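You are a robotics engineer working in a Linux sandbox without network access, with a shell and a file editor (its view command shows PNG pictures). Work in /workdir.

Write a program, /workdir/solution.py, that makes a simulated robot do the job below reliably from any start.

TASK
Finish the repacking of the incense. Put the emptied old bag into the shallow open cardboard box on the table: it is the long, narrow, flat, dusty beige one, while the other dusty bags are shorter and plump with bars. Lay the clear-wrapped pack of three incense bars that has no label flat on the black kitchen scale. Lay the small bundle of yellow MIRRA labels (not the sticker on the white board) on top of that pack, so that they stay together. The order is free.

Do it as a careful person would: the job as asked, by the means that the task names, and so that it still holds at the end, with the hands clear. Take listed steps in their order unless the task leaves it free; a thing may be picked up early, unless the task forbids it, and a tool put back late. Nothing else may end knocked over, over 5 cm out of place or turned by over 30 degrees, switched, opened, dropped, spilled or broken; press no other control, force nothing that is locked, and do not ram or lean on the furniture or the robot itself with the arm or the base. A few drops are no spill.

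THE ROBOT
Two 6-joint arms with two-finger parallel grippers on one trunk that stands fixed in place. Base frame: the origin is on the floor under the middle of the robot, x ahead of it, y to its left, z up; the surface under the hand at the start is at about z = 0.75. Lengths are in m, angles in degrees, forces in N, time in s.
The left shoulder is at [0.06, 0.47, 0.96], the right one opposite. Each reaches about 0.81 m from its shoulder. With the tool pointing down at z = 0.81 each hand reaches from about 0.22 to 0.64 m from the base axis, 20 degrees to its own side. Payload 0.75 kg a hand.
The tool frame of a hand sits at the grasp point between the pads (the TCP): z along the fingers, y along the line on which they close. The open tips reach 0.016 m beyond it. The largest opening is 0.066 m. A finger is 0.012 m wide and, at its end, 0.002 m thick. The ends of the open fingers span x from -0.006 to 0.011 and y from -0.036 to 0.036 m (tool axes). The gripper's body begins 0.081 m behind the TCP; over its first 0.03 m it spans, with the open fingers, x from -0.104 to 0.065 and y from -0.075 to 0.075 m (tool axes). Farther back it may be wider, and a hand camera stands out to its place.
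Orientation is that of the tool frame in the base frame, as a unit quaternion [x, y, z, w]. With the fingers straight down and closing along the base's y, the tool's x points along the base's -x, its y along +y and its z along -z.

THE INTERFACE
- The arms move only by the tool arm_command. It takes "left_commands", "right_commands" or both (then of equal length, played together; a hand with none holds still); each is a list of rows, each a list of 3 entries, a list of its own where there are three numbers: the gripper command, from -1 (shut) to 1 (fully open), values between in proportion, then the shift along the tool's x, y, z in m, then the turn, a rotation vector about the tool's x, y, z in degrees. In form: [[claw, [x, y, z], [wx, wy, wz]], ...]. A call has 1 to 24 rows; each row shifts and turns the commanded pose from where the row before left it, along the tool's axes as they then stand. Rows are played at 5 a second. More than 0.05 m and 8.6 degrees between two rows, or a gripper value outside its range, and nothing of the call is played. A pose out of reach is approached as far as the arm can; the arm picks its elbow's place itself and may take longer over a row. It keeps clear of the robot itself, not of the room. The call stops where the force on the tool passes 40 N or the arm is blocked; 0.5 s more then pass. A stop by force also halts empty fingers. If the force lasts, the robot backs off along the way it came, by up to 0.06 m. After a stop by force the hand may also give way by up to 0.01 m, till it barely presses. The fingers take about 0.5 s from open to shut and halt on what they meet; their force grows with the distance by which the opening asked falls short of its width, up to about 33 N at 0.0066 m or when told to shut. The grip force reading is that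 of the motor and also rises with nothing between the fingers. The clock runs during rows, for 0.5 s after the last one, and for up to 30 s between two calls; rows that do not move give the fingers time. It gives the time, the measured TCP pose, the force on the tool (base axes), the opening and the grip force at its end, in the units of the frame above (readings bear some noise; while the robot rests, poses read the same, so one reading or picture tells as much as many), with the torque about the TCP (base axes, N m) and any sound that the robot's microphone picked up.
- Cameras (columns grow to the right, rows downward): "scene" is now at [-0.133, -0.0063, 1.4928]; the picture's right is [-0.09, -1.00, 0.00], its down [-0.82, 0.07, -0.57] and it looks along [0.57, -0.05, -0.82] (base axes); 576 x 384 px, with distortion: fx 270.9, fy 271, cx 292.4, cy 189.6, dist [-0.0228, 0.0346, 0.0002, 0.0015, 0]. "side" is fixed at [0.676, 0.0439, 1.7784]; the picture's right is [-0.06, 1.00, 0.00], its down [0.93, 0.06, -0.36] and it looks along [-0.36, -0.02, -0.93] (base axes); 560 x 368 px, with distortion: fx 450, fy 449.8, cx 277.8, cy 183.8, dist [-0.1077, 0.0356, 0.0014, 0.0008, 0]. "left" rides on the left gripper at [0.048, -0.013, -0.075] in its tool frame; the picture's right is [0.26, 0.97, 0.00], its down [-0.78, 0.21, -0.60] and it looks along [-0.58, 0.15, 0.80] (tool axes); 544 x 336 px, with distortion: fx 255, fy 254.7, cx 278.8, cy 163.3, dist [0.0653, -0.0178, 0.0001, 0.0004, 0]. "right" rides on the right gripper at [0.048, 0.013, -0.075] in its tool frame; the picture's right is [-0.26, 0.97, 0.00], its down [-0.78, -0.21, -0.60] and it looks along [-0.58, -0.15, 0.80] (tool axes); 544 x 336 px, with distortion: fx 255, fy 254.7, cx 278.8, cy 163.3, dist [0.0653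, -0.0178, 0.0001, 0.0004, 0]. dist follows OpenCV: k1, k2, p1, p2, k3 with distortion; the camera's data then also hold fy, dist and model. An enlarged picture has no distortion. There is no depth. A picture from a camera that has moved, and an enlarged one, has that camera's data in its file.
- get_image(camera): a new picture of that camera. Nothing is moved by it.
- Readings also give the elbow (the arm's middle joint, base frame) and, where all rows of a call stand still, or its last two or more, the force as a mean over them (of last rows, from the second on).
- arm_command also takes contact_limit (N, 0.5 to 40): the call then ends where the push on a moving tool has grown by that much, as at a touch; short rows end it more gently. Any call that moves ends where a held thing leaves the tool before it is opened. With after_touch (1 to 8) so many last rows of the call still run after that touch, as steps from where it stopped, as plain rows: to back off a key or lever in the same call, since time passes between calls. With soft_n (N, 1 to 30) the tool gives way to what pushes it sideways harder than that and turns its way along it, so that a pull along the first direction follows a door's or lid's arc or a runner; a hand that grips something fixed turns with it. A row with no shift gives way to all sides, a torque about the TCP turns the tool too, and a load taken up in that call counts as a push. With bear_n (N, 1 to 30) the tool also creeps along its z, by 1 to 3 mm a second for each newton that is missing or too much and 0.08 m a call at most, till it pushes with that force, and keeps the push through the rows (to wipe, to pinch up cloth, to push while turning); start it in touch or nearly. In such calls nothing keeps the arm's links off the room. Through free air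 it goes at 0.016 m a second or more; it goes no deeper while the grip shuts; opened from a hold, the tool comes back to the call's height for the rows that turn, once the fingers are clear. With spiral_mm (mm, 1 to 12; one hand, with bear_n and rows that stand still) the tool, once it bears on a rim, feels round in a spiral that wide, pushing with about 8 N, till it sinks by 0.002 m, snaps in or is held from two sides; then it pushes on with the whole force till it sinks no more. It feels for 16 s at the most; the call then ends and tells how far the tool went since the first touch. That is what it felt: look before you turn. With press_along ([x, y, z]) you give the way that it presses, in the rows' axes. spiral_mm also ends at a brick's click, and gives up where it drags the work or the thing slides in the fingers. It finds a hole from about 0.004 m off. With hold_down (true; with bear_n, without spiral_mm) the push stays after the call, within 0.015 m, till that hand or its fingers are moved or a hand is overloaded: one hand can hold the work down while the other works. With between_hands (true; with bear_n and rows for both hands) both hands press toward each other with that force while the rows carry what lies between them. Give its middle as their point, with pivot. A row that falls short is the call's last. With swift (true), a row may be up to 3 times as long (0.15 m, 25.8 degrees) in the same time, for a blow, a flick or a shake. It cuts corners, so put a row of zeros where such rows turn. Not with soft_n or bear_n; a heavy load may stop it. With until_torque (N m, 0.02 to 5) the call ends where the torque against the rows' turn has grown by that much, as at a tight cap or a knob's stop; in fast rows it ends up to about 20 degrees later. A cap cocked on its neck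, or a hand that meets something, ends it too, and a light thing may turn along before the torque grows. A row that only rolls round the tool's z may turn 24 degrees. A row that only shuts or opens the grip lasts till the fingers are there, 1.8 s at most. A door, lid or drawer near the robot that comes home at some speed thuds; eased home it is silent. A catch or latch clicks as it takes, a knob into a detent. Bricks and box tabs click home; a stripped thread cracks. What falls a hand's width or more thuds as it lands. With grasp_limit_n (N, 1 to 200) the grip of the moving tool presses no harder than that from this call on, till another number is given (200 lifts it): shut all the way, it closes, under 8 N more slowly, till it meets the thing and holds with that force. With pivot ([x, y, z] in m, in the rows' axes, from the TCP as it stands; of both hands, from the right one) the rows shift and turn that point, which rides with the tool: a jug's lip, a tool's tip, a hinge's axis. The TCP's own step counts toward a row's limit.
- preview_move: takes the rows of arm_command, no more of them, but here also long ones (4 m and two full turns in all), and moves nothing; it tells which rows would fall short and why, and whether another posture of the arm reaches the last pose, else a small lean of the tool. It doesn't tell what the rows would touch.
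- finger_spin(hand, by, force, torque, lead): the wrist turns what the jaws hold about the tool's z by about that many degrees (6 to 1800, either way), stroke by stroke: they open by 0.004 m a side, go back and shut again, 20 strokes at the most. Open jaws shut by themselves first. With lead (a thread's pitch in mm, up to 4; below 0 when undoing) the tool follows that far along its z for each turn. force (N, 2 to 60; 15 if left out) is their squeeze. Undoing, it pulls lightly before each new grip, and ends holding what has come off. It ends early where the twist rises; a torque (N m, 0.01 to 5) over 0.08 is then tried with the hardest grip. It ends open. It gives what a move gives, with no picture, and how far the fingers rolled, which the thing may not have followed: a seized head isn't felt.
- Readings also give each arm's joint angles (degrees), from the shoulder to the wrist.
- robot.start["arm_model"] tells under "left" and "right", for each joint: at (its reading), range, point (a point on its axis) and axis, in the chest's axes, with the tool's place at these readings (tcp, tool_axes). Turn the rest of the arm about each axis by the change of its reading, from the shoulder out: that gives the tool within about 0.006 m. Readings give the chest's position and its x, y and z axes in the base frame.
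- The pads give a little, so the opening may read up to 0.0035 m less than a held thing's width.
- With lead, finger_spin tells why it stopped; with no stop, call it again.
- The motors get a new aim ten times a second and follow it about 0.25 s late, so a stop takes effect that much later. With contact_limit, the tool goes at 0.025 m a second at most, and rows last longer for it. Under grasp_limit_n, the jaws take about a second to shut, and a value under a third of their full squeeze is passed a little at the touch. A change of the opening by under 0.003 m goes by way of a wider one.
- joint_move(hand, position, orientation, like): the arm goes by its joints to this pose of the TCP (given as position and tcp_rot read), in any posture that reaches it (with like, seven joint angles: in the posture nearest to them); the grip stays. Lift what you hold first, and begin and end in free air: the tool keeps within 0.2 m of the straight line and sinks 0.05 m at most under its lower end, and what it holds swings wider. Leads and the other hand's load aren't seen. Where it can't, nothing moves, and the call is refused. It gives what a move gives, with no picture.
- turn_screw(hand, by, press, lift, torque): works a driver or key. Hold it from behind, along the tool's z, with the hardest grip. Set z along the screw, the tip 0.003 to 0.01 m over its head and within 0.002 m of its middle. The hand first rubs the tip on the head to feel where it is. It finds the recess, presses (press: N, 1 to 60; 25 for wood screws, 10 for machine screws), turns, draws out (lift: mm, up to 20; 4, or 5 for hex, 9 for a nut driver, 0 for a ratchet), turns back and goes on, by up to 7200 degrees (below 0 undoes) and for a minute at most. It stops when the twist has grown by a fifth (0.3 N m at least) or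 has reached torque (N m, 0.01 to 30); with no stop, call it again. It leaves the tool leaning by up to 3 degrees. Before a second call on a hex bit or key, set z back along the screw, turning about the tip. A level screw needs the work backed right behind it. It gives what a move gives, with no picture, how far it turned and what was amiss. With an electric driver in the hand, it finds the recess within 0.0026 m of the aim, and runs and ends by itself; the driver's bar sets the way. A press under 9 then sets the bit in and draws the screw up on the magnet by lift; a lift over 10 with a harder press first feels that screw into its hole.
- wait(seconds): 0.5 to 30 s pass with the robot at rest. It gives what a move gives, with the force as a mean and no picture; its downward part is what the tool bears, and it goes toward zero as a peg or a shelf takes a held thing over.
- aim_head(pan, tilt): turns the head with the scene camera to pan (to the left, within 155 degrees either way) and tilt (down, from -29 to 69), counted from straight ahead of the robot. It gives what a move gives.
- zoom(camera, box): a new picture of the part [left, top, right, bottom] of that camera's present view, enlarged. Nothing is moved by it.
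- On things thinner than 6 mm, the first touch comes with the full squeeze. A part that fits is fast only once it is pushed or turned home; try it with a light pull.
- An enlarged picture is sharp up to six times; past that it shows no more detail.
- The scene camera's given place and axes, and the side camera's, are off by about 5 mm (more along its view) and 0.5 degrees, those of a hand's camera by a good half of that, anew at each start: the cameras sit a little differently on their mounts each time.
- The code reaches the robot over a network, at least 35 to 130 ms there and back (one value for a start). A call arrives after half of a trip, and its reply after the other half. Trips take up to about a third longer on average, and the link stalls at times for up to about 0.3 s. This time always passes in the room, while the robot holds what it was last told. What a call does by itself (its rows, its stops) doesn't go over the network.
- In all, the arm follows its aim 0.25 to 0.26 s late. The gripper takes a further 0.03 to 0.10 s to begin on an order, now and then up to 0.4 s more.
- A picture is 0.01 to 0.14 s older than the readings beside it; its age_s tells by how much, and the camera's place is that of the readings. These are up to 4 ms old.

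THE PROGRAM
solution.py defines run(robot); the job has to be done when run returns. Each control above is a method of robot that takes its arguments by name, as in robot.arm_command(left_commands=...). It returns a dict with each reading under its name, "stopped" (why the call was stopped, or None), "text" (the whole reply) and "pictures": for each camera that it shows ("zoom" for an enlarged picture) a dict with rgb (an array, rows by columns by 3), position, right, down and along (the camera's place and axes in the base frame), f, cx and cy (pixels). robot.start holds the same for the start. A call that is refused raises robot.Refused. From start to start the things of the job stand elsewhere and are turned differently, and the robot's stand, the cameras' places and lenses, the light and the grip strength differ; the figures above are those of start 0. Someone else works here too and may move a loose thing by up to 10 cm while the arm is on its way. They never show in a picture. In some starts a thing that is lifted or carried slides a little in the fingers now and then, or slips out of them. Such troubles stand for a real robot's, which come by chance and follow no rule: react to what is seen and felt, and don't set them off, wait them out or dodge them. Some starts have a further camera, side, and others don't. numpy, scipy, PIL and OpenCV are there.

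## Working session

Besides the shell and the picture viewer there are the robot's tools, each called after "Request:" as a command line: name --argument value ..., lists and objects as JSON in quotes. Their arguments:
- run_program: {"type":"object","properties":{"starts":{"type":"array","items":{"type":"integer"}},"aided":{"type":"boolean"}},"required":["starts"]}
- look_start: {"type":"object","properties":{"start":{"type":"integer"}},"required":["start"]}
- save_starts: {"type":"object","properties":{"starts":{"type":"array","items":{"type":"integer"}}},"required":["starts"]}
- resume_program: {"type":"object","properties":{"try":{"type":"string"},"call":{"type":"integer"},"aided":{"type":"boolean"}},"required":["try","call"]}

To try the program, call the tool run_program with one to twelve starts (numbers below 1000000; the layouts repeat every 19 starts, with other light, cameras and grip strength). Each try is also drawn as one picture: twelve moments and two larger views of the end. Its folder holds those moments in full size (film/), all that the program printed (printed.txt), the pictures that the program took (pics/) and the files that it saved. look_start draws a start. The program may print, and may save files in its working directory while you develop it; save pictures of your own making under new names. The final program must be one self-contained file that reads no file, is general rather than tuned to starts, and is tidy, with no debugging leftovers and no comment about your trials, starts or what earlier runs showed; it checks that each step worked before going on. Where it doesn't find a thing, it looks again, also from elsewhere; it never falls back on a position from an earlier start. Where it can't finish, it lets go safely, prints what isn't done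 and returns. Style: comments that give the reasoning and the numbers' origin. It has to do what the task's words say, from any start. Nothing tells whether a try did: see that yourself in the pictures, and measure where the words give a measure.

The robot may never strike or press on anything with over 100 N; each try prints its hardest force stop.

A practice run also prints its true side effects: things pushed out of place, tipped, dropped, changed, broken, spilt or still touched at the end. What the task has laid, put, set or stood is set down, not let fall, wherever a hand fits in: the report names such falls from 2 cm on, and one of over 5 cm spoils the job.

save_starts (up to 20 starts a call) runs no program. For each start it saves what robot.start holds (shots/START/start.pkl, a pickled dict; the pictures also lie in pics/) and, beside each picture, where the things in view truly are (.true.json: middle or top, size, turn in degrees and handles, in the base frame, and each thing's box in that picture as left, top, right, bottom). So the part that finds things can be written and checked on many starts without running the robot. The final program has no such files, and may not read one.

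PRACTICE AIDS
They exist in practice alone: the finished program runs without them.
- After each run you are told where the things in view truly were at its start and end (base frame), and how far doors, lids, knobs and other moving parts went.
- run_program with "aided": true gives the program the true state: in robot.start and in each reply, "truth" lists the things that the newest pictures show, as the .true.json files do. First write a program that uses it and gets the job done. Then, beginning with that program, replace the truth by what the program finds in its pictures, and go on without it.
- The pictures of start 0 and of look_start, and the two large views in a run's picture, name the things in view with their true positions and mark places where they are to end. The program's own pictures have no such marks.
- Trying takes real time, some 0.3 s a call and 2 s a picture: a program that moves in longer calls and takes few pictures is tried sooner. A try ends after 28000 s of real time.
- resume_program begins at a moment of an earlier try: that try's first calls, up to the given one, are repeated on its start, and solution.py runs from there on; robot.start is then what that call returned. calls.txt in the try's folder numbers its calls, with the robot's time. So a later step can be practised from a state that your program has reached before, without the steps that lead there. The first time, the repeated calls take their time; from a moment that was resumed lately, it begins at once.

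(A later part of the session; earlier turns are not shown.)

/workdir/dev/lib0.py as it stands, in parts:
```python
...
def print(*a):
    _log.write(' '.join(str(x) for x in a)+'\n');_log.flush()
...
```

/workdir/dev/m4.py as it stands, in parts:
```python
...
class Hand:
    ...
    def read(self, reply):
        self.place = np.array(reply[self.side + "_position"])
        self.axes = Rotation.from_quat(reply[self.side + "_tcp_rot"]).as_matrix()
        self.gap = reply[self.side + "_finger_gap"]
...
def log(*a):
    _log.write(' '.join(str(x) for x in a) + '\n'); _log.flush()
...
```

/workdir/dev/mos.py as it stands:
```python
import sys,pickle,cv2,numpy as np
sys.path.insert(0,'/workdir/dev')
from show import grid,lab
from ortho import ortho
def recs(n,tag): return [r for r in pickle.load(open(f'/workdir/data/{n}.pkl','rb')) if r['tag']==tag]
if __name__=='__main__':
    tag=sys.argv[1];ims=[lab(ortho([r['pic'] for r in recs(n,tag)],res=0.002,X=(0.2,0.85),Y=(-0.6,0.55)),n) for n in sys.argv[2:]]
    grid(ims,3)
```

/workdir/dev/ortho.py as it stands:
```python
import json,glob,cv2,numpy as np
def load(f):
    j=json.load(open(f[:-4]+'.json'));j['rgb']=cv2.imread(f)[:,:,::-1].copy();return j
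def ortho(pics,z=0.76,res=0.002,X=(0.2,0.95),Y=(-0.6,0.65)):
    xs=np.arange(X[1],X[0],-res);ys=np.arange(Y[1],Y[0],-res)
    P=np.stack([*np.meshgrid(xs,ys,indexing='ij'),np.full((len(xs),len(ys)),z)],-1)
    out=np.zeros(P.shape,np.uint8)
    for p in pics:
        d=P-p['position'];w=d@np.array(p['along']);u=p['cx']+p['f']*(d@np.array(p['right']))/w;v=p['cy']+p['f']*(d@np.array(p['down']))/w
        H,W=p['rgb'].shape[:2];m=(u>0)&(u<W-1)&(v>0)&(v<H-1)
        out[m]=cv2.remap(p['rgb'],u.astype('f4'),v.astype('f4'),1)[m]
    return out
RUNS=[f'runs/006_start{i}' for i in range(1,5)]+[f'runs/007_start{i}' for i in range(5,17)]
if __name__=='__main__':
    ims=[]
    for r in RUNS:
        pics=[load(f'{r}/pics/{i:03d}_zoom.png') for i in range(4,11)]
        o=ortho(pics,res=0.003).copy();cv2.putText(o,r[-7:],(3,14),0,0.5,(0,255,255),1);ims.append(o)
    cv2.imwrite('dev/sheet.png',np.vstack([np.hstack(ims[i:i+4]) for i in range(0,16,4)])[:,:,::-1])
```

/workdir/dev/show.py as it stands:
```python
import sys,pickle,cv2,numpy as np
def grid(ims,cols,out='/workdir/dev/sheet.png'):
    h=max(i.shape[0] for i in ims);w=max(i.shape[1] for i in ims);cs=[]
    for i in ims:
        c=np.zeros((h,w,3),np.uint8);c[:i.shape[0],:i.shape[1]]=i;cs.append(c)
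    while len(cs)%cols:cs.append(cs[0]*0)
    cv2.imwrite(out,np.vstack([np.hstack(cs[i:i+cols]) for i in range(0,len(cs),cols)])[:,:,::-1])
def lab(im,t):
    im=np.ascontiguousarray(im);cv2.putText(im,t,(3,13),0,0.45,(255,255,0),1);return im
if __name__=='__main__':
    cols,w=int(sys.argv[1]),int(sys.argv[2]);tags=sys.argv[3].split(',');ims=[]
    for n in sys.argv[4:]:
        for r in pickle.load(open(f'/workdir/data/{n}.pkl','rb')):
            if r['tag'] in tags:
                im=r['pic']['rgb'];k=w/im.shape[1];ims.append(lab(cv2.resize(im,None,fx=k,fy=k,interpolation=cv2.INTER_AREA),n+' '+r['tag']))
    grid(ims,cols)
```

View /workdir/dev/sheet.png

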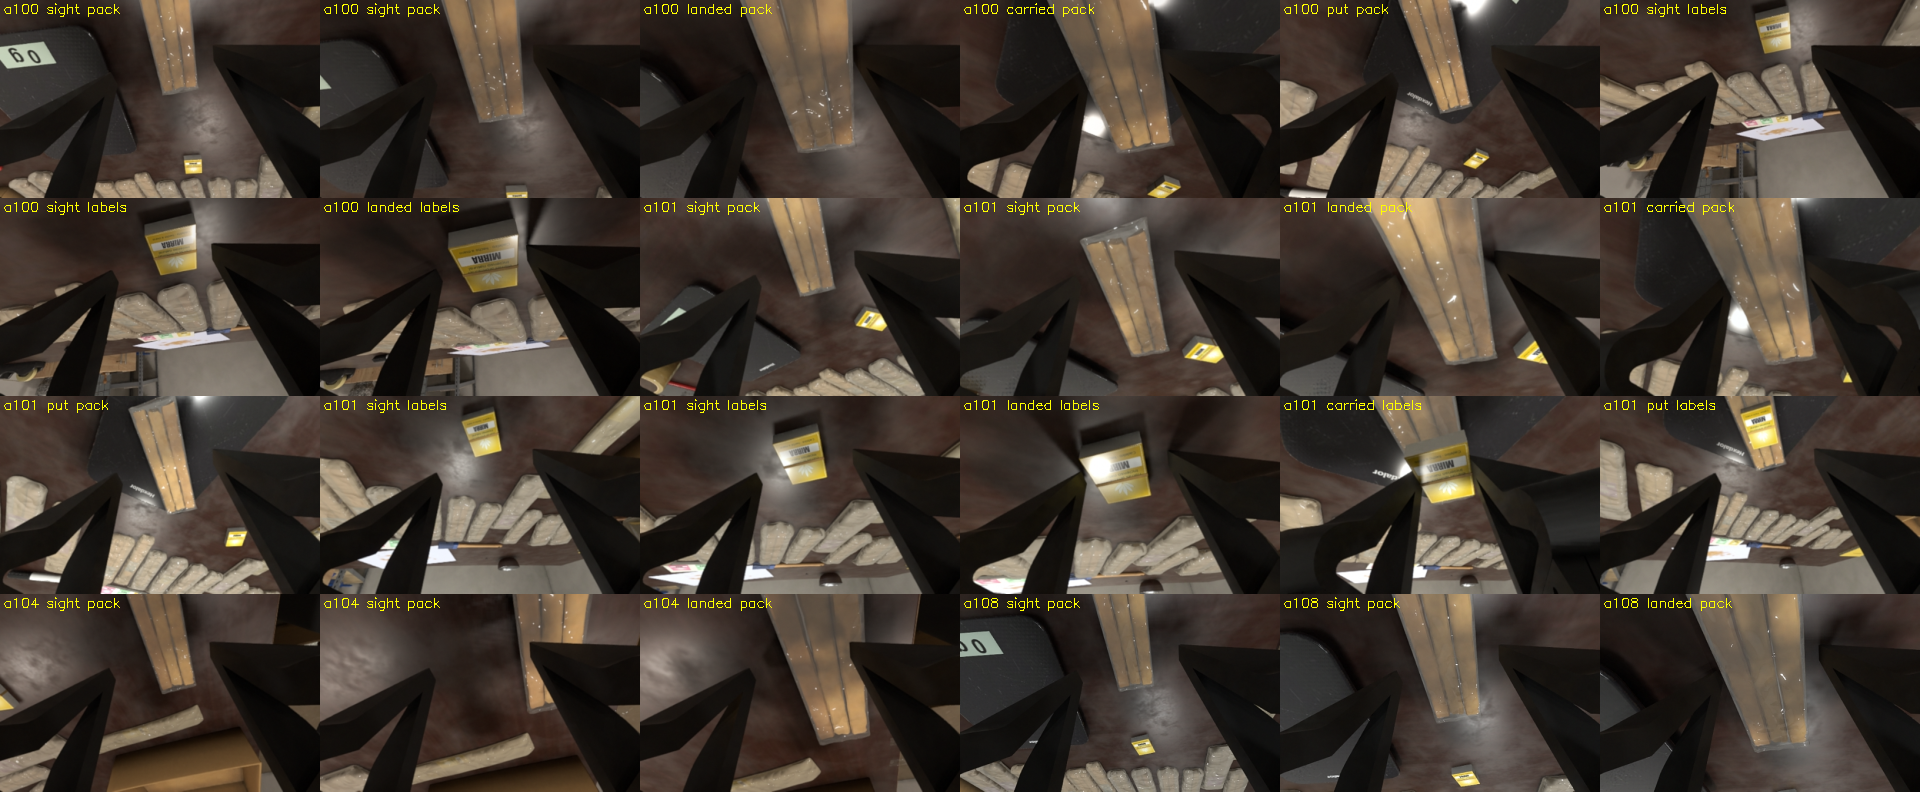

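```bash
cd /workdir; cat > dev/feat.py <<'E'
import sys; sys.path.insert(0,'/workdir/dev')
import cv2,numpy as np
from mos import recs
from ortho import ortho
from show import grid,lab
ims=[]
for n in sys.argv[1:]:
    o=ortho([r['pic'] for r in recs(n,'survey')],res=0.0025,X=(0.2,0.85),Y=(-0.6,0.55))
    L=np.log(cv2.GaussianBlur(o.astype('f4'),(0,0),0.7)+15);R,G,B=L.transpose(2,0,1)
    g=lambda a,lo,hi:np.repeat(np.clip((a-lo)/(hi-lo)*255,0,255).astype('u1')[...,None],3,2)
    ims+=[lab(o,n),g(G-B,-0.1,0.6),g(G-R,-0.35,0.15),g(G,3.5,5.6)]
grid(ims,4)
E
python dev/feat.py a100 a103 a107 a110; python - <<'E'
import sys; sys.path.insert(0,'/workdir/dev')
from mos import recs
r=recs('a100','sight pack')[0]; print({k:(v if k!='rgb' else v.shape) for k,v in r['pic'].items()})
r=recs('a100','scene')[0]; print({k:(v if k!='rgb' else v.shape) for k,v in r['pic'].items()})
r=recs('a100','survey')[0]; print({k:(v if k!='rgb' else v.shape) for k,v in r['pic'].items()})
E
```

```text
{'position': array([ 0.3153, -0.1248,  0.9335]), 'right': array([0.1849, 0.9827, 0.0094]), 'down': array([ 0.7835, -0.1531,  0.6023]), 'along': array([ 0.5933, -0.104 , -0.7983]), 'f': 255.0, 'cx': 278.8, 'cy': 163.3, 'fy': 254.7, 'dist': array([ 0.0653, -0.0178,  0.0001,  0.0004,  0.    ]), 'model': 'radial', 'age_s': 0.045, 'rgb': (336, 544, 3)}
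{'position': array([-0.1278, -0.    ,  1.4993]), 'right': array([-5.e-04, -1.e+00,  0.e+00]), 'down': array([-7.670e-01,  4.000e-04, -6.417e-01]), 'along': array([ 6.417e-01, -3.000e-04, -7.670e-01]), 'f': 277.2, 'cx': 292.4, 'cy': 189.6, 'fy': 277.3, 'dist': array([-0.0228,  0.0346,  0.0002,  0.0015,  0.    ]), 'model': 'radial', 'age_s': 0.043, 'rgb': (384, 576, 3)}
{'position': array([-0.1278, -0.    ,  1.4993]), 'right': array([-5.e-04, -1.e+00,  0.e+00]), 'down': array([-7.670e-01,  4.000e-04, -6.417e-01]), 'along': array([ 6.417e-01, -3.000e-04, -7.670e-01]), 'f': 793.8, 'cx': 579.9, 'cy': 180.7, 'age_s': 0.036, 'rgb': (384, 576, 3)}
```

View /workdir/dev/sheet.png

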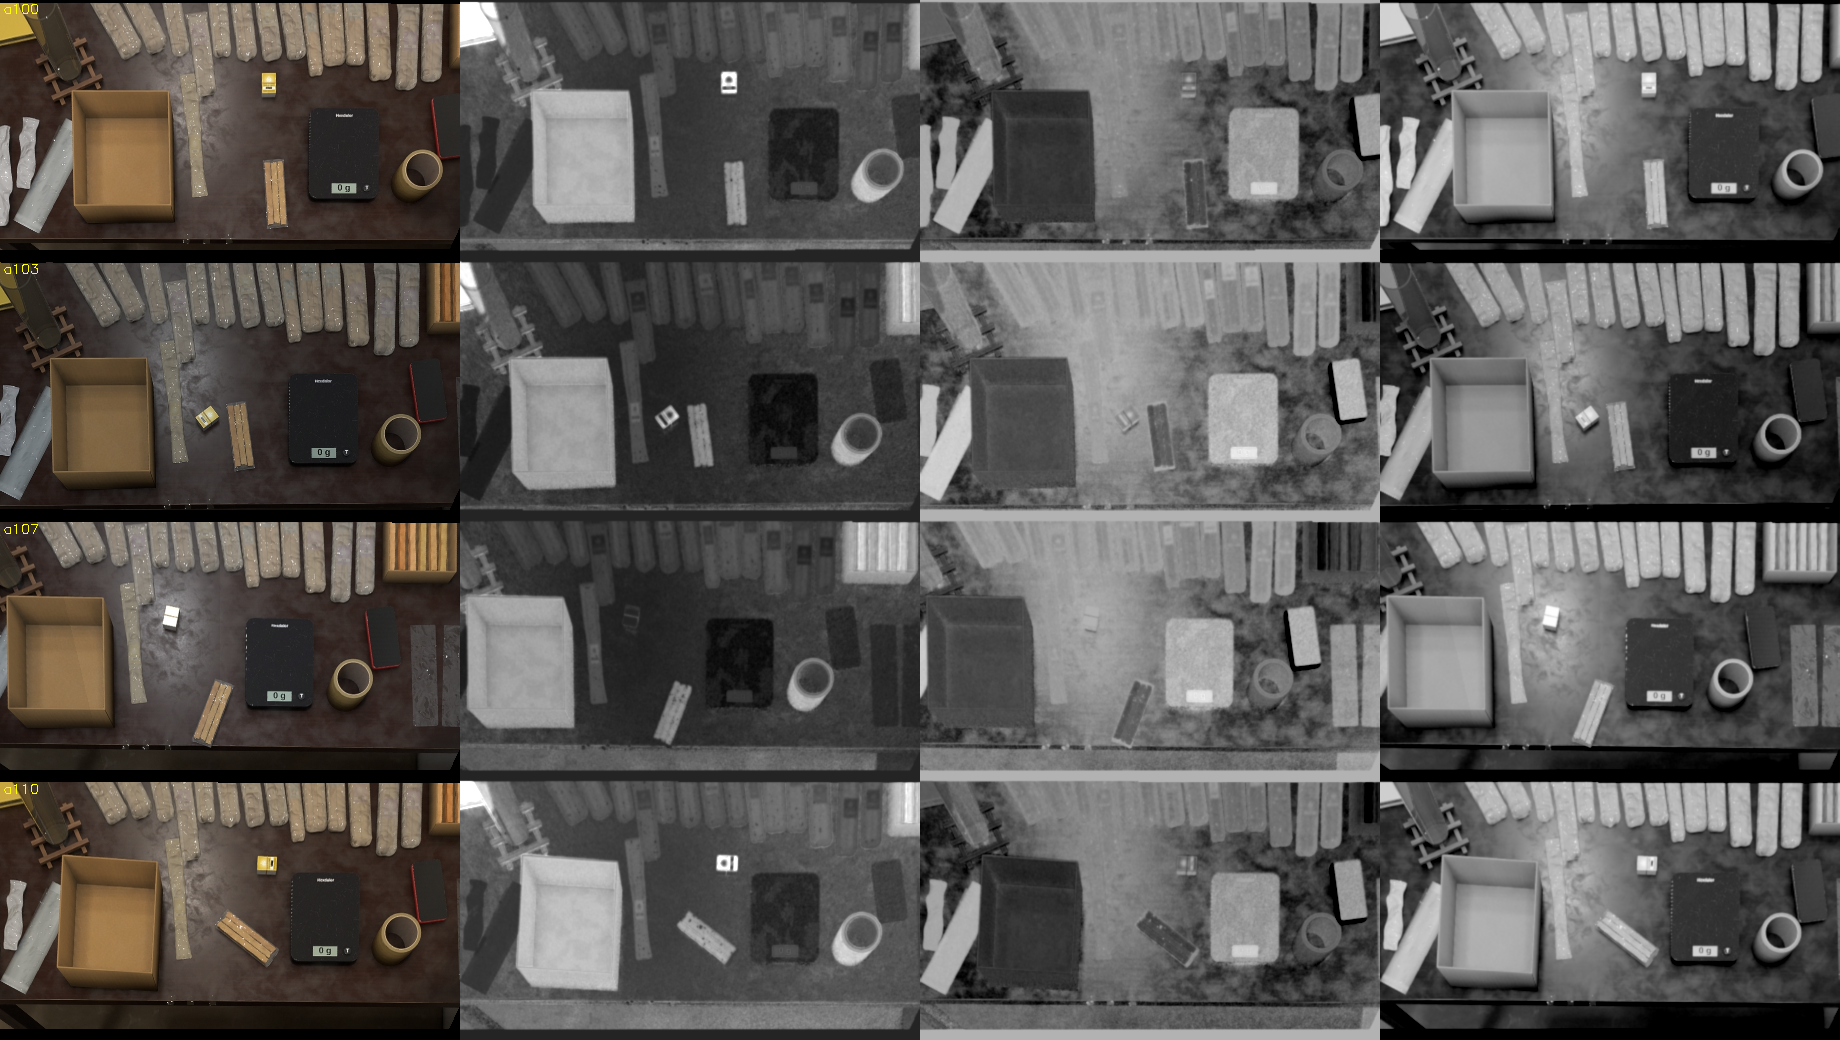

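```bash
cd /workdir; cat > dev/see.py <<'E'
from collections import namedtuple
import cv2
import numpy as np
TABLE = 0.75
Spot = namedtuple("Spot", "xy angle")
def unit(angle):
    return np.array([np.cos(np.radians(angle)), np.sin(np.radians(angle))])
def wrap(angle, period=360.0):
    return (angle + period / 2) % period - period / 2

def project(picture, points):
    offset = np.asarray(points, np.float32) - np.float32(picture["position"])
    depth = np.maximum(offset @ np.float32(picture["along"]), 1e-3)
    x = np.clip(offset @ np.float32(picture["right"]) / depth, -1.7, 1.7)
    y = np.clip(offset @ np.float32(picture["down"]) / depth, -1.2, 1.2)
    k1, k2 = map(float, picture.get("dist", (0, 0))[:2])
    square = x * x + y * y
    scale = picture["f"] * (1 + k1 * square + k2 * square * square)
    return picture["cx"] + scale * x, picture["cy"] + scale * y

def overhead(pictures, centre, reach, level, step):
    ticks = np.arange(-round(reach / step), round(reach / step) + 1, dtype=np.float32) * step
    points = np.dstack(np.broadcast_arrays(centre[0] + ticks[None, :], centre[1] + ticks[:, None], level))
    rgb, seen = np.zeros(points.shape, np.float32), np.zeros(points.shape[:2], np.float32)
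    for picture in pictures:
        u, v = project(picture, points)
        rows, columns = picture["rgb"].shape[:2]
        inside = (u > 0) & (u < columns - 1) & (v > 0) & (v < rows - 1)
        smooth = cv2.blur(picture["rgb"], (3, 3))
        rgb[inside] = cv2.remap(smooth, np.float32(u), np.float32(v), cv2.INTER_LINEAR)[inside]
        seen[inside] = 1
    return np.log(rgb + 15).transpose(2, 0, 1), seen

def cardboard(r, g, b): return g - b
def tan(r, g, b): return g - b + 0.15 * g
def beige(r, g, b): return g - b + 0.05 * g
def black(r, g, b): return b - r - 0.25 * np.maximum(g, 3.9)
def yellow(r, g, b): return np.maximum(np.minimum(g - b - 0.6 * np.abs(r - g), 0.5), 2.0 * (b - 5.3)) + 0.25 * g

Thing = namedtuple("Thing", "name length width height colour contrast")
PACK = Thing("pack", 0.152, 0.044, 0.011, tan, 0.2)
LABELS = Thing("labels", 0.048, 0.034, 0.011, yellow, 0.2)
SCALE = Thing("scale", 0.22, 0.17, 0.018, black, 0.1)
BOX = Thing("box", 0.26, 0.22, 0.07, cardboard, 0.15)
BAG = Thing("bag", 0.30, 0.036, 0.005, beige, 0.04)

def best_rectangle(pictures, thing, base, centre, reach, angles, step):
    margin = 0.012
    size = reach + np.hypot(thing.length, thing.width) / 2 + margin
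    colours, seen = overhead(pictures, centre, size, base + thing.height, step)
    value = thing.colour(*colours)
    if thing is BOX:
        value = np.minimum(value, thing.colour(*overhead(pictures, centre, size, base, step)[0]))
    value = np.where(seen > 0, value, np.median(value[seen > 0]) if seen.any() else 0)
    half = len(value) // 2
    length, width, rim = (2 * round((s / step - 1) / 2) + 1 for s in (thing.length, thing.width, margin))
    span = round(reach / step)
    best = (-np.inf, None)
    for angle in angles:
        turn = cv2.getRotationMatrix2D((half, half), float(angle), 1)
        layers = cv2.warpAffine(np.dstack([value * seen, seen, value]), turn, value.shape)
        def mean(along, across, dx=0, dy=0):
            return cv2.blur(layers, (along, across))[half + dy - span:half + dy + span + 1, half + dx - span:half + dx + span + 1]
        def level(m, floor):
            return m[..., 0] / np.maximum(m[..., 1], 1e-3)
        body = mean(length, width)
        inside = body[..., 0] / np.maximum(body[..., 1], 1e-3)
        borders = [mean(length, rim, dy=s * (width + rim) // 2)[..., 2] for s in (-1, 1)]
        borders += [mean(rim, width, dx=s * (length + rim) // 2)[..., 2] for s in (-1, 1)]
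        score = inside - 0.7 * np.mean(borders, 0) - 0.3 * np.max(borders, 0)
        score = cv2.GaussianBlur(np.where(body[..., 1] > 0.4, score, 0).astype(np.float32), (0, 0), max(0.0015 / step, 0.5))
        row, column = np.unravel_index(score.argmax(), score.shape)
        if score[row, column] > best[0]:
            xy = centre + step * ((column - span) * unit(angle) + (row - span) * unit(angle + 90))
            best = (float(score[row, column]), Spot(xy, wrap(angle, 180)))
    return best

def locate(pictures, thing, base, centre, reach):
    coarse = 0.004
    pitch = 15 if thing is LABELS else 4 if thing is BAG else 6
    score, spot = best_rectangle(pictures, thing, base, np.asarray(centre), reach, np.arange(0, 180, pitch), coarse)
    fine = 0.001 if thing.length < 0.2 else 0.002
    return score, *best_rectangle(pictures, thing, base, spot.xy, 0.008, spot.angle + pitch * np.linspace(-0.75, 0.75, 7), fine)
E
cat > dev/t1.py <<'E'
import sys,time; sys.path.insert(0,'/workdir/dev')
from see import *
from mos import recs
np.set_printoptions(precision=1,suppress=True)
N=dict(pack='unlabelled incense pack',labels='bundle of mirra labels',scale='kitchen scale',box='open order box',bag='empty dusty bag')
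def true(T,n):
    t=T[N[n]]
    if n=='bag':
        cs=np.array(t['corners'])[:,:2];o=np.argsort(cs[:,0]);a,b=cs[o[:2]].mean(0),cs[o[2:]].mean(0)
        return Spot((a+b)/2,np.degrees(np.arctan2(*(b-a)[::-1])))
    return Spot(np.array(t['centre'][:2]),t['yaw']+90)
if __name__=='__main__':
  for n in range(100,112):
    rs=recs(f'a{n}','survey')[:3];pics=[r['pic'] for r in rs];T=rs[-1]['all'];s=f'{n} '
    for th in (PACK,LABELS,SCALE,BOX,BAG):
        t0=time.time();c,sc,sp=locate(pics,th,TABLE,(0.5,0),0.5);t=true(T,th.name);e=(sp.xy-t.xy)*1000
        s+=f'| {th.name} {c:.2f} {sc:.2f} {e[0]:4.0f} {e[1]:4.0f} {wrap(sp.angle-t.angle,180):3.0f} {time.time()-t0:.1f}s'
    print(s)
E
python dev/t1.py
```

```text
100 | pack 0.85 0.16  454  709 -80 0.1s| labels 0.74 0.03  196  643 -80 0.0s| scale 0.18 0.15   10   -6   0 0.1s| box 0.23 0.20   14    2   0 0.1s| bag 0.48 0.45  354  420 -74 0.2s
101 | pack 0.85 0.13  435  649 -52 0.1s| labels 0.75 0.03  264  604  59 0.0s| scale 0.22 0.21   -2   12   0 0.1s| box 0.26 0.24    4    8  -1 0.1s| bag 0.51 0.13  313  554 -80 0.2s
102 | pack 0.81 0.13  412  647  68 0.1s| labels 0.72 0.00  274  602 -85 0.0s| scale 0.21 0.18    2   -4   0 0.1s| box 0.24 0.22    8    0  -1 0.2s| bag 0.49 0.43  371  504   4 0.2s
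103 | pack 0.80 0.20  401  650 -84 0.1s| labels 0.81 0.03  343  499 -33 0.0s| scale 0.18 0.16   -2   -4   0 0.1s| box 0.22 0.21   -2    2   0 0.2s| bag 0.57 0.18  323  507 -74 0.2s
104 | pack 0.83 0.12  445  663  16 0.1s| labels 0.72 0.01  203  613  13 0.0s| scale 0.21 0.19   -4    6   0 0.1s| box 0.26 0.25   -0    2   0 0.2s| bag 0.50 0.45  348  546   8 0.2s
105 | pack 0.80 0.10  426  649  42 0.1s| labels 0.72 0.00  285  585  11 0.0s| scale 0.21 0.19   -0   -6   0 0.1s| box 0.25 0.23    8   -4  -1 0.2s| bag 0.49 0.44  373  492   3 0.2s
106 | pack 0.81 0.08  411  716 -78 0.1s| labels 0.72 0.00  362  607 -69 0.0s| scale 0.19 0.17    4   -6   0 0.1s| box 0.25 0.24    4   -4   0 0.1s| bag 0.49 0.44  372  457   6 0.2s
107 | pack 0.48 -0.03  436 -586 -82 0.1s| labels 0.54 0.08  131 -670   4 0.0s| scale 0.19 0.18  -14    4   0 0.1s| box 0.23 0.21    0    4  -1 0.2s| bag 0.28 0.25  279  409 -74 0.2s
108 | pack 0.83 0.15  450  717 -82 0.1s| labels 0.76 0.03  235  652  77 0.0s| scale 0.19 0.16   -0   -2   0 0.1s| box 0.21 0.18    8    8  -1 0.2s| bag 0.50 0.13  313  554 -80 0.2s
109 | pack 0.85 0.13  365  633  22 0.1s| labels 0.71 0.01  231  649  44 0.0s| scale 0.19 0.17    0    2   2 0.1s| box 0.26 0.25   -2    4   0 0.1s| bag 0.53 0.46  342  551   8 0.1s
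110 | pack 0.89 0.41  359  631  52 0.1s| labels 0.79 0.04  187  640  13 0.0s| scale 0.20 0.18    0   -8   0 0.1s| box 0.24 0.24    9  -11  -1 0.1s| bag 0.55 0.18  263  504 -75 0.1s
111 | pack 0.80 0.14  378  662 -52 0.1s| labels 0.73 0.00  189  649  12 0.0s| scale 0.21 0.19  -12   -6   0 0.1s| box 0.27 0.27   -8  -10  -1 0.1s| bag 0.48 0.44  324  525   9 0.2s
```

```bash
cd /workdir; python - <<'E'
s=open('dev/see.py').read()
a=s.index('def best_rectangle')
s=s[:a]+'''def best_rectangle(pictures, thing, base, centre, reach, angles, step):
    margin = 0.012
    size = reach + np.hypot(thing.length, thing.width) / 2 + margin
    colours, seen = overhead(pictures, centre, size, base + thing.height, step)
    value = thing.colour(*colours)
    if thing is BOX:
        value = np.minimum(value, thing.colour(*overhead(pictures, centre, size, base, step)[0]))
    half, span = len(value) // 2, round(reach / step)
    length, width, rim = (2 * round((s / step - 1) / 2) + 1 for s in (thing.length, thing.width, margin))
    best = (-np.inf, None)
    for angle in angles:
        turn = cv2.getRotationMatrix2D((half, half), float(angle), 1)
        layers = cv2.warpAffine(np.dstack([value * seen, seen]), turn, value.shape)
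        def window(means, dx, dy):
            return means[half + dy - span:half + dy + span + 1, half + dx - span:half + dx + span + 1].transpose(2, 0, 1)
        total, share = window(cv2.blur(layers, (length, width)), 0, 0)
        inside = total / np.maximum(share, 1e-3)
        sides, ends = cv2.blur(layers, (length, rim)), cv2.blur(layers, (rim, width))
        borders = [window(sides, 0, s * (width + rim) // 2) for s in (-1, 1)]
        borders += [window(ends, s * (length + rim) // 2, 0) for s in (-1, 1)]
        steps = [inside * part - amount for amount, part in borders]
        score = np.where(share > 0.4, 0.5 * np.mean(steps, 0) + 0.5 * np.min(steps, 0), 0)
        score = cv2.GaussianBlur(np.float32(score), (0, 0), max(0.0015 / step, 0.5))
        row, column = np.unravel_index(score.argmax(), score.shape)
        if score[row, column] > best[0]:
            xy = centre + step * ((column - span) * unit(angle) + (row - span) * unit(angle + 90))
            best = (float(score[row, column]), Spot(xy, wrap(angle, 180)))
    return best

def locate(pictures, thing, base, centre, reach):
    coarse = 0.004
    pitch = 15 if thing is LABELS else 4 if thing is BAG else 6
    score, spot = best_rectangle(pictures, thing, base, np.asarray(centre), reach, np.arange(0, 180, pitch), coarse)
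    fine = 0.001 if thing.length < 0.2 else 0.002
    return score, *best_rectangle(pictures, thing, base, spot.xy, 0.008, spot.angle + pitch * np.linspace(-0.75, 0.75, 7), fine)
'''
s=s.replace("def tan(r, g, b): return g - b + 0.15 * g","def tan(r, g, b): return np.minimum(g - b, 0.45) + 0.15 * g").replace("def beige(r, g, b): return g - b + 0.05 * g","def beige(r, g, b): return 0.2 - np.abs(g - b - 0.2) + 0.05 * g")
open('dev/see.py','w').write(s)
E
python dev/t1.py
```

```text
100 | pack 0.22 0.28    8   -2  -1 0.1s| labels 0.48 0.47   16   -4  -1 0.0s| scale 0.16 0.13   10   -6  -2 0.1s| box 0.21 0.19   16    2  -1 0.1s| bag 0.07 0.07  141  357  21 0.1s
101 | pack 0.24 0.29   -1   10   0 0.1s| labels 0.45 0.48    0    9  -1 0.0s| scale 0.21 0.20   -2   12   0 0.1s| box 0.25 0.24    4    8  -1 0.1s| bag 0.08 0.08    1    9   1 0.1s
102 | pack 0.22 0.27    4   -1   0 0.1s| labels 0.46 0.48    5   -3   2 0.0s| scale 0.19 0.17   -0   -2   0 0.1s| box 0.23 0.22    8    0  -1 0.1s| bag 0.07 0.07    4   -1   2 0.1s
103 | pack 0.23 0.27   -4   -2   0 0.1s| labels 0.36 0.39   -2   -1   0 0.0s| scale 0.17 0.15   -4   -4   2 0.1s| box 0.22 0.20   -2    2   0 0.1s| bag 0.08 0.07   -3    1   2 0.1s
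104 | pack 0.26 0.28   -3    4   0 0.1s| labels 0.46 0.47   -3    3   2 0.0s| scale 0.20 0.18   -4    6   0 0.1s| box 0.25 0.25   -0    2   0 0.1s| bag 0.08 0.08   -2    2   1 0.1s
105 | pack 0.23 0.27    2   -4  -1 0.1s| labels 0.44 0.46    5   -7   0 0.0s| scale 0.20 0.17   -0   -4   0 0.1s| box 0.24 0.22    8   -4  -1 0.1s| bag 0.08 0.08    5   -6   1 0.1s
106 | pack 0.23 0.28    2   -6  -0 0.1s| labels 0.49 0.50    4   -6   2 0.0s| scale 0.19 0.16    4   -6   0 0.1s| box 0.25 0.23    4   -4   0 0.1s| bag 0.08 0.08    3   -5   2 0.1s
107 | pack 0.23 0.28  -10    4   0 0.1s| labels 0.52 0.58   -6    1  -0 0.0s| scale 0.19 0.17  -14    4   0 0.1s| box 0.22 0.20    0    4  -1 0.1s| bag 0.08 0.08   -6    3   1 0.1s
108 | pack 0.21 0.27    1    2   0 0.1s| labels 0.47 0.47    5    1  -2 0.0s| scale 0.18 0.15   -2   -2   0 0.1s| box 0.20 0.17    8    8  -1 0.1s| bag 0.07 0.06    5    5   1 0.1s
109 | pack 0.22 0.27   -2    2   2 0.1s| labels 0.46 0.46    1    4   2 0.0s| scale 0.17 0.16    0    2   2 0.1s| box 0.25 0.24   -2    4   0 0.1s| bag 0.08 0.07   -3    4   2 0.1s
110 | pack 0.23 0.27    3   -8   0 0.1s| labels 0.47 0.45    3  -12   2 0.0s| scale 0.18 0.16   -2   -8  -2 0.1s| box 0.23 0.24    9  -11  -1 0.1s| bag 0.08 0.08    5  -11   1 0.1s
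111 | pack 0.23 0.28  -10   -8   1 0.1s| labels 0.46 0.48  -11   -9   1 0.0s| scale 0.20 0.18  -12   -6   0 0.1s| box 0.27 0.26   -8  -10  -1 0.1s| bag 0.08 0.08  -13   -9   1 0.1s
```

```bash
cd /workdir; cat > dev/t2.py <<'E'
import sys,time,pickle,glob,json; sys.path.insert(0,'/workdir/dev')
from see import *
from t1 import true,N
np.set_printoptions(precision=2,suppress=True,linewidth=200)
def shots():
    for d in sorted(glob.glob('/workdir/shots/*'),key=lambda s:int(s.split('/')[-1])):
        st=pickle.load(open(d+'/start.pkl','rb'));T={}
        for f in glob.glob(d+'/pics/*.true.json'):
            for it in json.load(open(f))['things']:T[it['name']]=it
        yield d.split('/')[-1],st,T
def col(pic,xy,z,r=0.008):
    c,s=overhead([pic],xy,r,z,0.002);r,g,b=np.median(c.reshape(3,-1),1);return np.array([g-b,r-g,g]) if s.mean()>0.9 else np.full(3,np.nan)
if __name__=='__main__':
  R={}
  for n,st,T in shots():
    p=st['pictures']['scene']
    if N['bag'] not in T or N['box'] not in T: continue
    b=true(T,'bag');bx=true(T,'box')
    R.setdefault('bag',[]).append(col(p,b.xy+0.05*unit(b.angle),0.755));R.setdefault('tab',[]).append(col(p,b.xy+0.02*unit(b.angle)-0.045*unit(b.angle+90),0.75))
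    R.setdefault('box',[]).append(col(p,bx.xy+[0.06,0.03],0.755))
    if 'dusty pino bag' in T: R.setdefault('pino',[]).append(col(p,T['dusty pino bag']['centre'][:2],0.77))
    if N['pack'] in T: R.setdefault('pack',[]).append(col(p,true(T,'pack').xy,0.76))
  for k,v in R.items(): print(k,len(v),*np.nanpercentile(v,[0,10,25,50,75,90,100],axis=0).T)
  print(*np.nanpercentile(np.array(R['bag'])-np.array(R['tab']),[0,10,25,50,75,90,100],axis=0).T)
E
python dev/t2.py
```

```text
bag 47 [0.04 0.08 0.11 0.13 0.16 0.18 0.29] [-0.01  0.03  0.04  0.06  0.07  0.1   0.39] [3.47 4.95 5.03 5.09 5.12 5.16 5.22]
tab 47 [-0.01  0.    0.03  0.05  0.07  0.1   0.21] [0.01 0.03 0.04 0.06 0.08 0.11 0.4 ] [4.64 4.68 4.74 4.79 4.83 4.86 5.28]
box 47 [0.34 0.35 0.38 0.4  0.42 0.44 0.56] [0.17 0.19 0.21 0.22 0.24 0.27 0.54] [4.74 4.84 4.87 4.96 4.98 5.02 5.05]
pack 47 [0.23 0.25 0.27 0.3  0.33 0.36 0.45] [0.11 0.15 0.16 0.18 0.19 0.21 0.51] [4.64 4.85 4.99 5.05 5.1  5.13 5.25]
pino 17 [-0.03 -0.01  0.04  0.06  0.12  0.15  0.24] [-0.04 -0.02  0.02  0.03  0.06  0.08  0.39] [3.43 3.75 3.95 4.41 4.88 5.07 5.21]
[-0.02  0.06  0.08  0.09  0.1   0.1   0.11] [-0.05 -0.02 -0.01 -0.01 -0.    0.    0.01] [-1.34  0.17  0.27  0.31  0.34  0.35  0.4 ]
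```

```bash
cd /workdir; cat > dev/t3.py <<'E'
from t2 import *
from show import grid,lab
L=[]
for n,st,T in shots():
    o=[]
    for c in ('scene','left','right'):
        im=np.log(st['pictures'][c]['rgb'].reshape(-1,3).astype('f4')+15);im=im[im[:,1]>3.6]
        o+=[np.median(im[:,1]-im[:,2]),np.median(im[:,0]-im[:,1]),np.median(im[:,1])]
    L.append((n,np.array(o),st))
L.sort(key=lambda t:t[1][1])
for n,o,_ in L[:3]+L[-4:]: print(n,o)
A=np.array([o for _,o,_ in L]);print(np.percentile(A,[0,5,50,95,100],axis=0))
D=sorted(L,key=lambda t:t[1][2]);G=sorted(L,key=lambda t:t[1][0])
grid([lab(cv2.resize(st['pictures'][c]['rgb'],(380,250)),n) for c in('scene','right') for n,o,st in [L[0],L[-1],D[0],D[-1],G[0]]],5)
E
cd dev; python t3.py
```

```text
3 [-0.02 -0.04  4.44  0.07  0.11  4.47  0.05  0.05  4.23]
115 [ 0.02 -0.02  4.49  0.07  0.12  4.5   0.05  0.09  4.26]
15 [ 0.   -0.01  4.3   0.03  0.11  4.41  0.06  0.08  4.26]
6 [0.1  0.08 4.45 0.15 0.17 4.54 0.12 0.13 4.22]
75 [0.12 0.1  4.39 0.16 0.18 4.56 0.11 0.07 4.3 ]
4 [0.11 0.11 4.51 0.12 0.14 4.57 0.12 0.14 4.23]
51 [0.2  0.34 4.23 0.1  0.11 4.56 0.08 0.12 4.22]
[[-0.02 -0.04  4.23  0.03  0.06  4.41  0.    0.04  4.13]
 [ 0.   -0.01  4.29  0.04  0.07  4.41  0.03  0.05  4.16]
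 [ 0.06  0.03  4.41  0.1   0.13  4.49  0.08  0.1   4.23]
 [ 0.11  0.09  4.53  0.16  0.19  4.59  0.12  0.16  4.3 ]
 [ 0.2   0.34  4.55  0.19  0.2   4.62  0.13  0.19  4.32]]
```

View /workdir/dev/sheet.png

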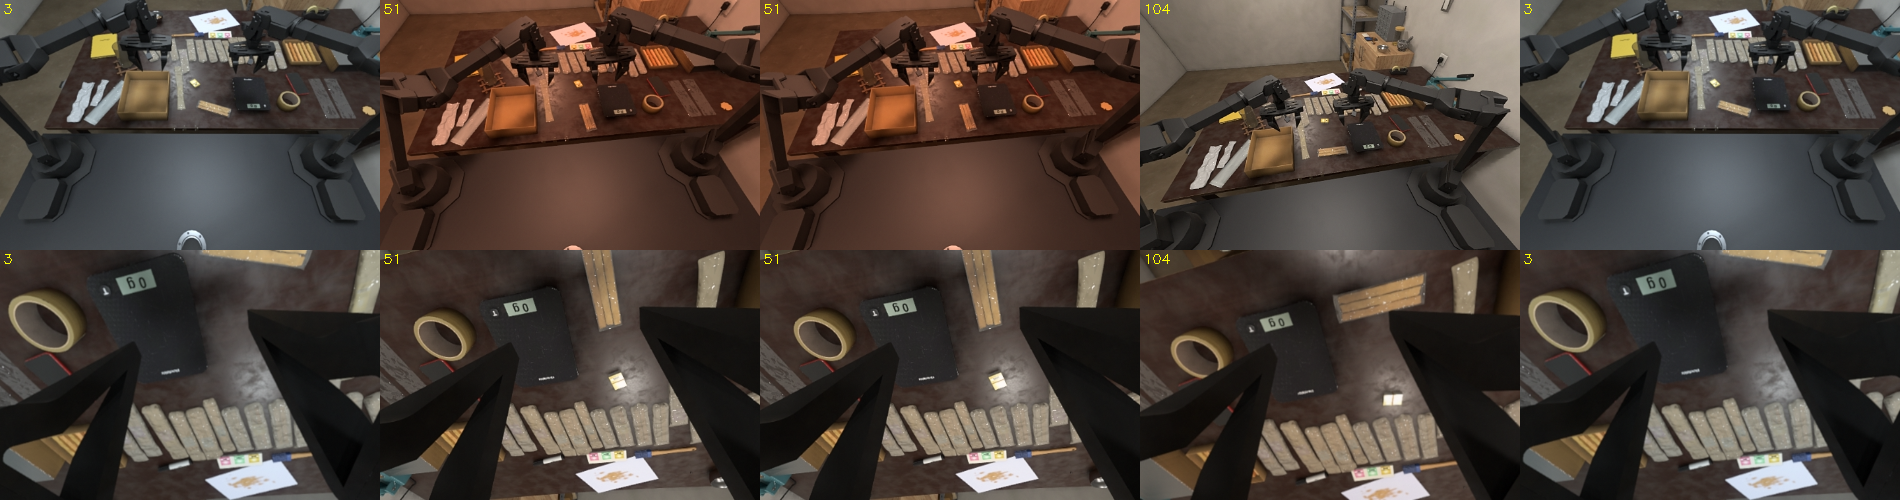

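```bash
cd /workdir; python - <<'E'
s=open('dev/see.py').read()
a=s.index('def overhead');b=s.index('Thing = ')
s=s[:a]+'''def tones(rgb):
    return np.log(cv2.blur(rgb, (3, 3)) + np.float32(15))

def colour_cast(picture):
    pixels = tones(picture["rgb"]).reshape(-1, 3)[::7]
    pixels = pixels[pixels[:, 1] > 3.6]
    return np.median(pixels - pixels[:, 1:2], axis=0)

def overhead(pictures, centre, reach, level, step):
    ticks = np.arange(-round(reach / step), round(reach / step) + 1, dtype=np.float32) * step
    points = np.dstack(np.broadcast_arrays(centre[0] + ticks[None, :], centre[1] + ticks[:, None], level))
    view, seen = np.zeros(points.shape, np.float32), np.zeros(points.shape[:2], np.float32)
    for picture in pictures:
        u, v = project(picture, points)
        rows, columns = picture["rgb"].shape[:2]
        inside = (u > 0) & (u < columns - 1) & (v > 0) & (v < rows - 1)
        view[inside] = cv2.remap(picture["tones"], np.float32(u), np.float32(v), cv2.INTER_LINEAR)[inside]
        seen[inside] = 1
    return view.transpose(2, 0, 1), seen

def cardboard(r, g, b): return np.minimum(g - b, 0.45)
def tan(r, g, b): return np.minimum(g - b, 0.35) + 0.15 * np.minimum(g, 5.2) - np.maximum(g - b - (r - g) - 0.25, 0)
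def beige(r, g, b): return np.minimum(g - b, 0.16) - 1.0 * np.maximum(r - g - 0.07, 0) + 0.1 * np.clip(g, 4.5, 5.1)
def black(r, g, b): return b - r - 0.25 * np.maximum(g, 3.9)
def yellow(r, g, b): return np.clip(g - b - 0.6 * np.abs(r - g), 0.1, 0.45) + np.clip(g - 5.2, 0, 0.35) + 0.05 * g

'''+s[b:]
s=s.replace("def best_rectangle(pictures, thing, base, centre, reach, angles, step):","def best_rectangle(pictures, thing, base, centre, reach, angles, step, hide=None):")
s=s.replace("        row, column = np.unravel","""        if hide is not None:
            d = (hide - centre) / step; k = np.arange(-span, span + 1)
            score[np.hypot(k[None, :] - d @ unit(angle), k[:, None] - d @ unit(angle + 90)) * step < thing.length * 0.55] = -1
        row, column = np.unravel""")
open('dev/see.py','w').write(s)
E
cat > dev/t4.py <<'E'
import sys,time,pickle; sys.path.insert(0,'/workdir/dev')
from see import *
from t1 import true,N
from t2 import shots
from mos import recs
np.set_printoptions(precision=2,suppress=True,linewidth=200)
ST={n:(st,T) for n,st,T in shots()}
def prep(p,n,cam):
    p['tones']=tones(p['rgb'])-colour_cast(ST[str(n)][0]['pictures'][cam]);return p
def sets(which):
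    if 'z' in which:
      for n in range(100,112):
        rs=recs(f'a{n}','survey')[:3];yield f'z{n}',[prep(r['pic'],n,'scene') for r in rs],rs[-1]['all']
    if 's' in which:
      for f in [f'a{n}' for n in range(100,112)]+[f'd{n}' for n in range(112,120)]:
        r=recs(f,'scene')[0];yield 's'+f[1:],[prep(r['pic'],f[1:],'scene')],r['all']
    if 't' in which:
      for n,(st,T) in ST.items(): yield 't'+n,[prep(st['pictures']['scene'],n,'scene')],T
if __name__=='__main__':
  ths=[t for t in (PACK,LABELS,SCALE,BOX,BAG) if len(sys.argv)<3 or t.name in sys.argv[2]]
  R={}
  for n,pics,T in sets(sys.argv[1]):
    for th in ths:
        if N[th.name] not in T: continue
        c,sc,sp=locate(pics,th,TABLE,(0.5,0),0.5);t=true(T,th.name);e=(sp.xy-t.xy)*1000
        f,fs=best_rectangle(pics,th,TABLE,np.array([0.5,0]),0.5,np.arange(0,180,15 if th is LABELS else 6),0.004,hide=t.xy)
        if np.hypot(*e)>25: print(n,th.name,'WRONG %.2f'%c,sp.xy,t.xy)
        else: R.setdefault(th.name,[]).append([c,sc,f,*e,wrap(sp.angle-t.angle,180)])
        if c<1.5*f and np.hypot(*e)<=25: print(n,th.name,'close %.2f %.2f'%(c,f),fs.xy,t.xy)
  for k,v in R.items(): print(k,len(v),*np.percentile(v,[0,50,100],axis=0).T)
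E
python dev/t4.py z; python dev/t4.py s
```

```text
z100 bag WRONG 0.08 [ 0.42 -0.41] [0.5  0.07]
z101 bag close 0.09 0.08 [ 0.4  -0.38] [0.5  0.07]
z102 bag close 0.08 0.08 [ 0.41 -0.4 ] [0.5  0.07]
z103 bag close 0.08 0.08 [ 0.41 -0.35] [0.5  0.12]
z104 bag close 0.10 0.07 [ 0.4  -0.39] [0.5  0.07]
z105 bag close 0.09 0.08 [ 0.41 -0.4 ] [0.5  0.07]
z106 bag close 0.09 0.07 [ 0.42 -0.4 ] [0.5  0.07]
z107 scale close 0.19 0.15 [ 0.6  -0.45] [ 0.5  -0.15]
z107 bag close 0.10 0.08 [ 0.45 -0.24] [0.55 0.22]
z108 bag close 0.08 0.07 [ 0.41 -0.4 ] [0.5  0.07]
z109 bag close 0.09 0.08 [ 0.41 -0.39] [0.5  0.07]
z110 bag close 0.09 0.07 [ 0.46 -0.35] [0.55 0.12]
z111 bag close 0.09 0.08 [ 0.45 -0.4 ] [0.55 0.07]
pack 12 [0.21 0.23 0.26] [0.27 0.27 0.29] [0.13 0.13 0.14] [-9.77  0.07  8.05] [-7.81 -1.3   9.64] [-1.   0.   1.5]
labels 12 [0.2  0.3  0.35] [0.22 0.32 0.39] [0.08 0.09 0.19] [-11.19   2.73  17.  ] [-12.    -2.64   9.01] [-1.25  1.25  2.5 ]
scale 12 [0.16 0.19 0.21] [0.13 0.17 0.2 ] [0.09 0.11 0.15] [-14.    -1.97   9.95] [-7.95 -3.   12.  ] [-1.5  0.   1.5]
box 12 [0.2  0.24 0.27] [0.17 0.23 0.26] [0.03 0.03 0.05] [-8.    3.97 14.  ] [-10.82   2.     8.  ] [-1.  -1.   0.5]
bag 11 [0.08 0.09 0.1 ] [0.07 0.09 0.1 ] [0.07 0.08 0.08] [-12.25   0.88   6.39] [-11.16   0.85   9.06] [0.55 0.55 1.55]
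s100 pack close 0.17 0.16 [0.96 0.06] [ 0.36 -0.14]
s100 labels close 0.25 0.23 [ 0.65 -0.12] [ 0.63 -0.12]
s100 scale close 0.14 0.10 [0.75 0.36] [ 0.45 -0.3 ]
s100 box close 0.19 0.14 [0.79 0.5 ] [0.42 0.23]
s100 bag WRONG 0.08 [ 0.81 -0.05] [0.5  0.07]
s101 pack close 0.18 0.15 [0.94 0.07] [ 0.38 -0.08]
s101 scale close 0.18 0.12 [0.46 0.03] [ 0.45 -0.3 ]
s101 box close 0.21 0.15 [0.76 0.5 ] [0.42 0.23]
s101 bag close 0.08 0.07 [ 0.79 -0.04] [0.5  0.07]
s102 pack close 0.17 0.13 [0.95 0.06] [ 0.4  -0.08]
s102 box close 0.19 0.14 [0.77 0.49] [0.42 0.23]
s102 bag WRONG 0.07 [ 0.8  -0.06] [0.5  0.07]
s103 pack close 0.18 0.15 [0.94 0.11] [ 0.42 -0.05]
s103 box close 0.19 0.13 [0.76 0.53] [0.42 0.28]
s103 bag WRONG 0.07 [ 0.79 -0.  ] [0.5  0.12]
s104 pack close 0.18 0.15 [0.93 0.07] [ 0.38 -0.1 ]
s104 bag close 0.07 0.07 [0.94 0.14] [0.5  0.07]
s105 pack close 0.18 0.16 [0.94 0.05] [ 0.39 -0.08]
s105 box close 0.21 0.15 [0.77 0.48] [0.42 0.23]
s105 bag close 0.07 0.07 [ 0.79 -0.06] [0.5  0.07]
s106 pack close 0.19 0.17 [0.94 0.06] [ 0.4  -0.15]
s106 bag WRONG 0.08 [ 0.8  -0.06] [0.5  0.07]
s107 pack close 0.18 0.14 [0.98 0.21] [0.38 0.01]
s107 scale close 0.16 0.11 [ 0.6  -0.45] [ 0.5  -0.15]
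s107 box close 0.18 0.13 [ 0.76 -0.49] [0.47 0.38]
s107 bag close 0.08 0.07 [ 0.45 -0.24] [0.55 0.22]
s108 pack close 0.17 0.13 [0.95 0.06] [ 0.36 -0.13]
s108 box close 0.18 0.15 [0.78 0.5 ] [0.42 0.23]
s108 bag WRONG 0.07 [ 0.8  -0.05] [0.5  0.07]
s109 pack close 0.18 0.16 [0.94 0.07] [ 0.45 -0.06]
s109 bag close 0.08 0.07 [ 0.79 -0.05] [0.5  0.07]
s110 pack close 0.16 0.13 [0.99 0.1 ] [ 0.45 -0.06]
s110 box close 0.20 0.15 [0.82 0.52] [0.46 0.27]
s110 bag close 0.07 0.06 [ 0.84 -0.02] [0.55 0.12]
s111 pack close 0.19 0.15 [0.97 0.05] [ 0.44 -0.09]
s111 bag close 0.07 0.07 [ 0.81 -0.06] [0.55 0.07]
s112 pack close 0.19 0.17 [0.93 0.05] [ 0.37 -0.11]
s112 bag close 0.08 0.07 [ 0.78 -0.06] [0.5  0.07]
s113 pack close 0.18 0.17 [0.94 0.05] [ 0.35 -0.1 ]
s113 box close 0.20 0.14 [0.76 0.48] [0.42 0.23]
s113 bag WRONG 0.08 [ 0.79 -0.06] [0.5  0.07]
s114 pack close 0.17 0.15 [0.93 0.11] [ 0.35 -0.04]
s114 bag WRONG 0.07 [ 0.4  -0.35] [0.5  0.12]
s115 pack close 0.18 0.16 [0.94 0.06] [ 0.44 -0.12]
s115 bag WRONG 0.07 [ 0.79 -0.06] [0.5  0.07]
s116 pack close 0.17 0.16 [0.96 0.06] [ 0.47 -0.09]
s116 bag WRONG 0.08 [ 0.81 -0.05] [0.5  0.07]
s117 pack close 0.17 0.14 [0.95 0.07] [ 0.36 -0.11]
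s117 box close 0.20 0.15 [0.77 0.49] [0.42 0.23]
s117 bag WRONG 0.07 [ 0.8  -0.05] [0.5  0.07]
s118 pack close 0.17 0.14 [0.94 0.07] [ 0.35 -0.07]
s118 box close 0.20 0.14 [0.76 0.5 ] [0.42 0.23]
s118 bag WRONG 0.07 [ 0.8  -0.04] [0.5  0.07]
s119 pack close 0.18 0.14 [0.94 0.05] [ 0.36 -0.14]
s119 box close 0.21 0.14 [0.76 0.48] [0.42 0.23]
s119 bag WRONG 0.07 [ 0.79 -0.06] [0.5  0.07]
pack 20 [0.16 0.18 0.19] [0.18 0.21 0.23] [0.13 0.15 0.17] [-8.37  0.   11.  ] [-10.53  -1.14   9.24] [-1.   0.5  3.5]
labels 20 [0.16 0.24 0.27] [0.17 0.25 0.3 ] [0.08 0.1  0.23] [-9.33  1.78 21.07] [-12.67  -2.05   9.77] [-6.    1.   16.75]
scale 20 [0.14 0.17 0.18] [0.13 0.15 0.17] [0.08 0.09 0.12] [-14.  -2.  10.] [-12.  -2.  12.] [-1.5  0.   1.5]
box 20 [0.18 0.2  0.23] [0.16 0.18 0.22] [0.13 0.14 0.15] [-6.    4.   15.95] [-11.13   1.97  10.  ] [-2.5 -1.   0.5]
bag 8 [0.07 0.08 0.08] [0.07 0.07 0.07] [0.06 0.07 0.07] [-10.48   0.37   6.92] [-9.12  0.14 11.24] [1.55 1.55 2.55]
```

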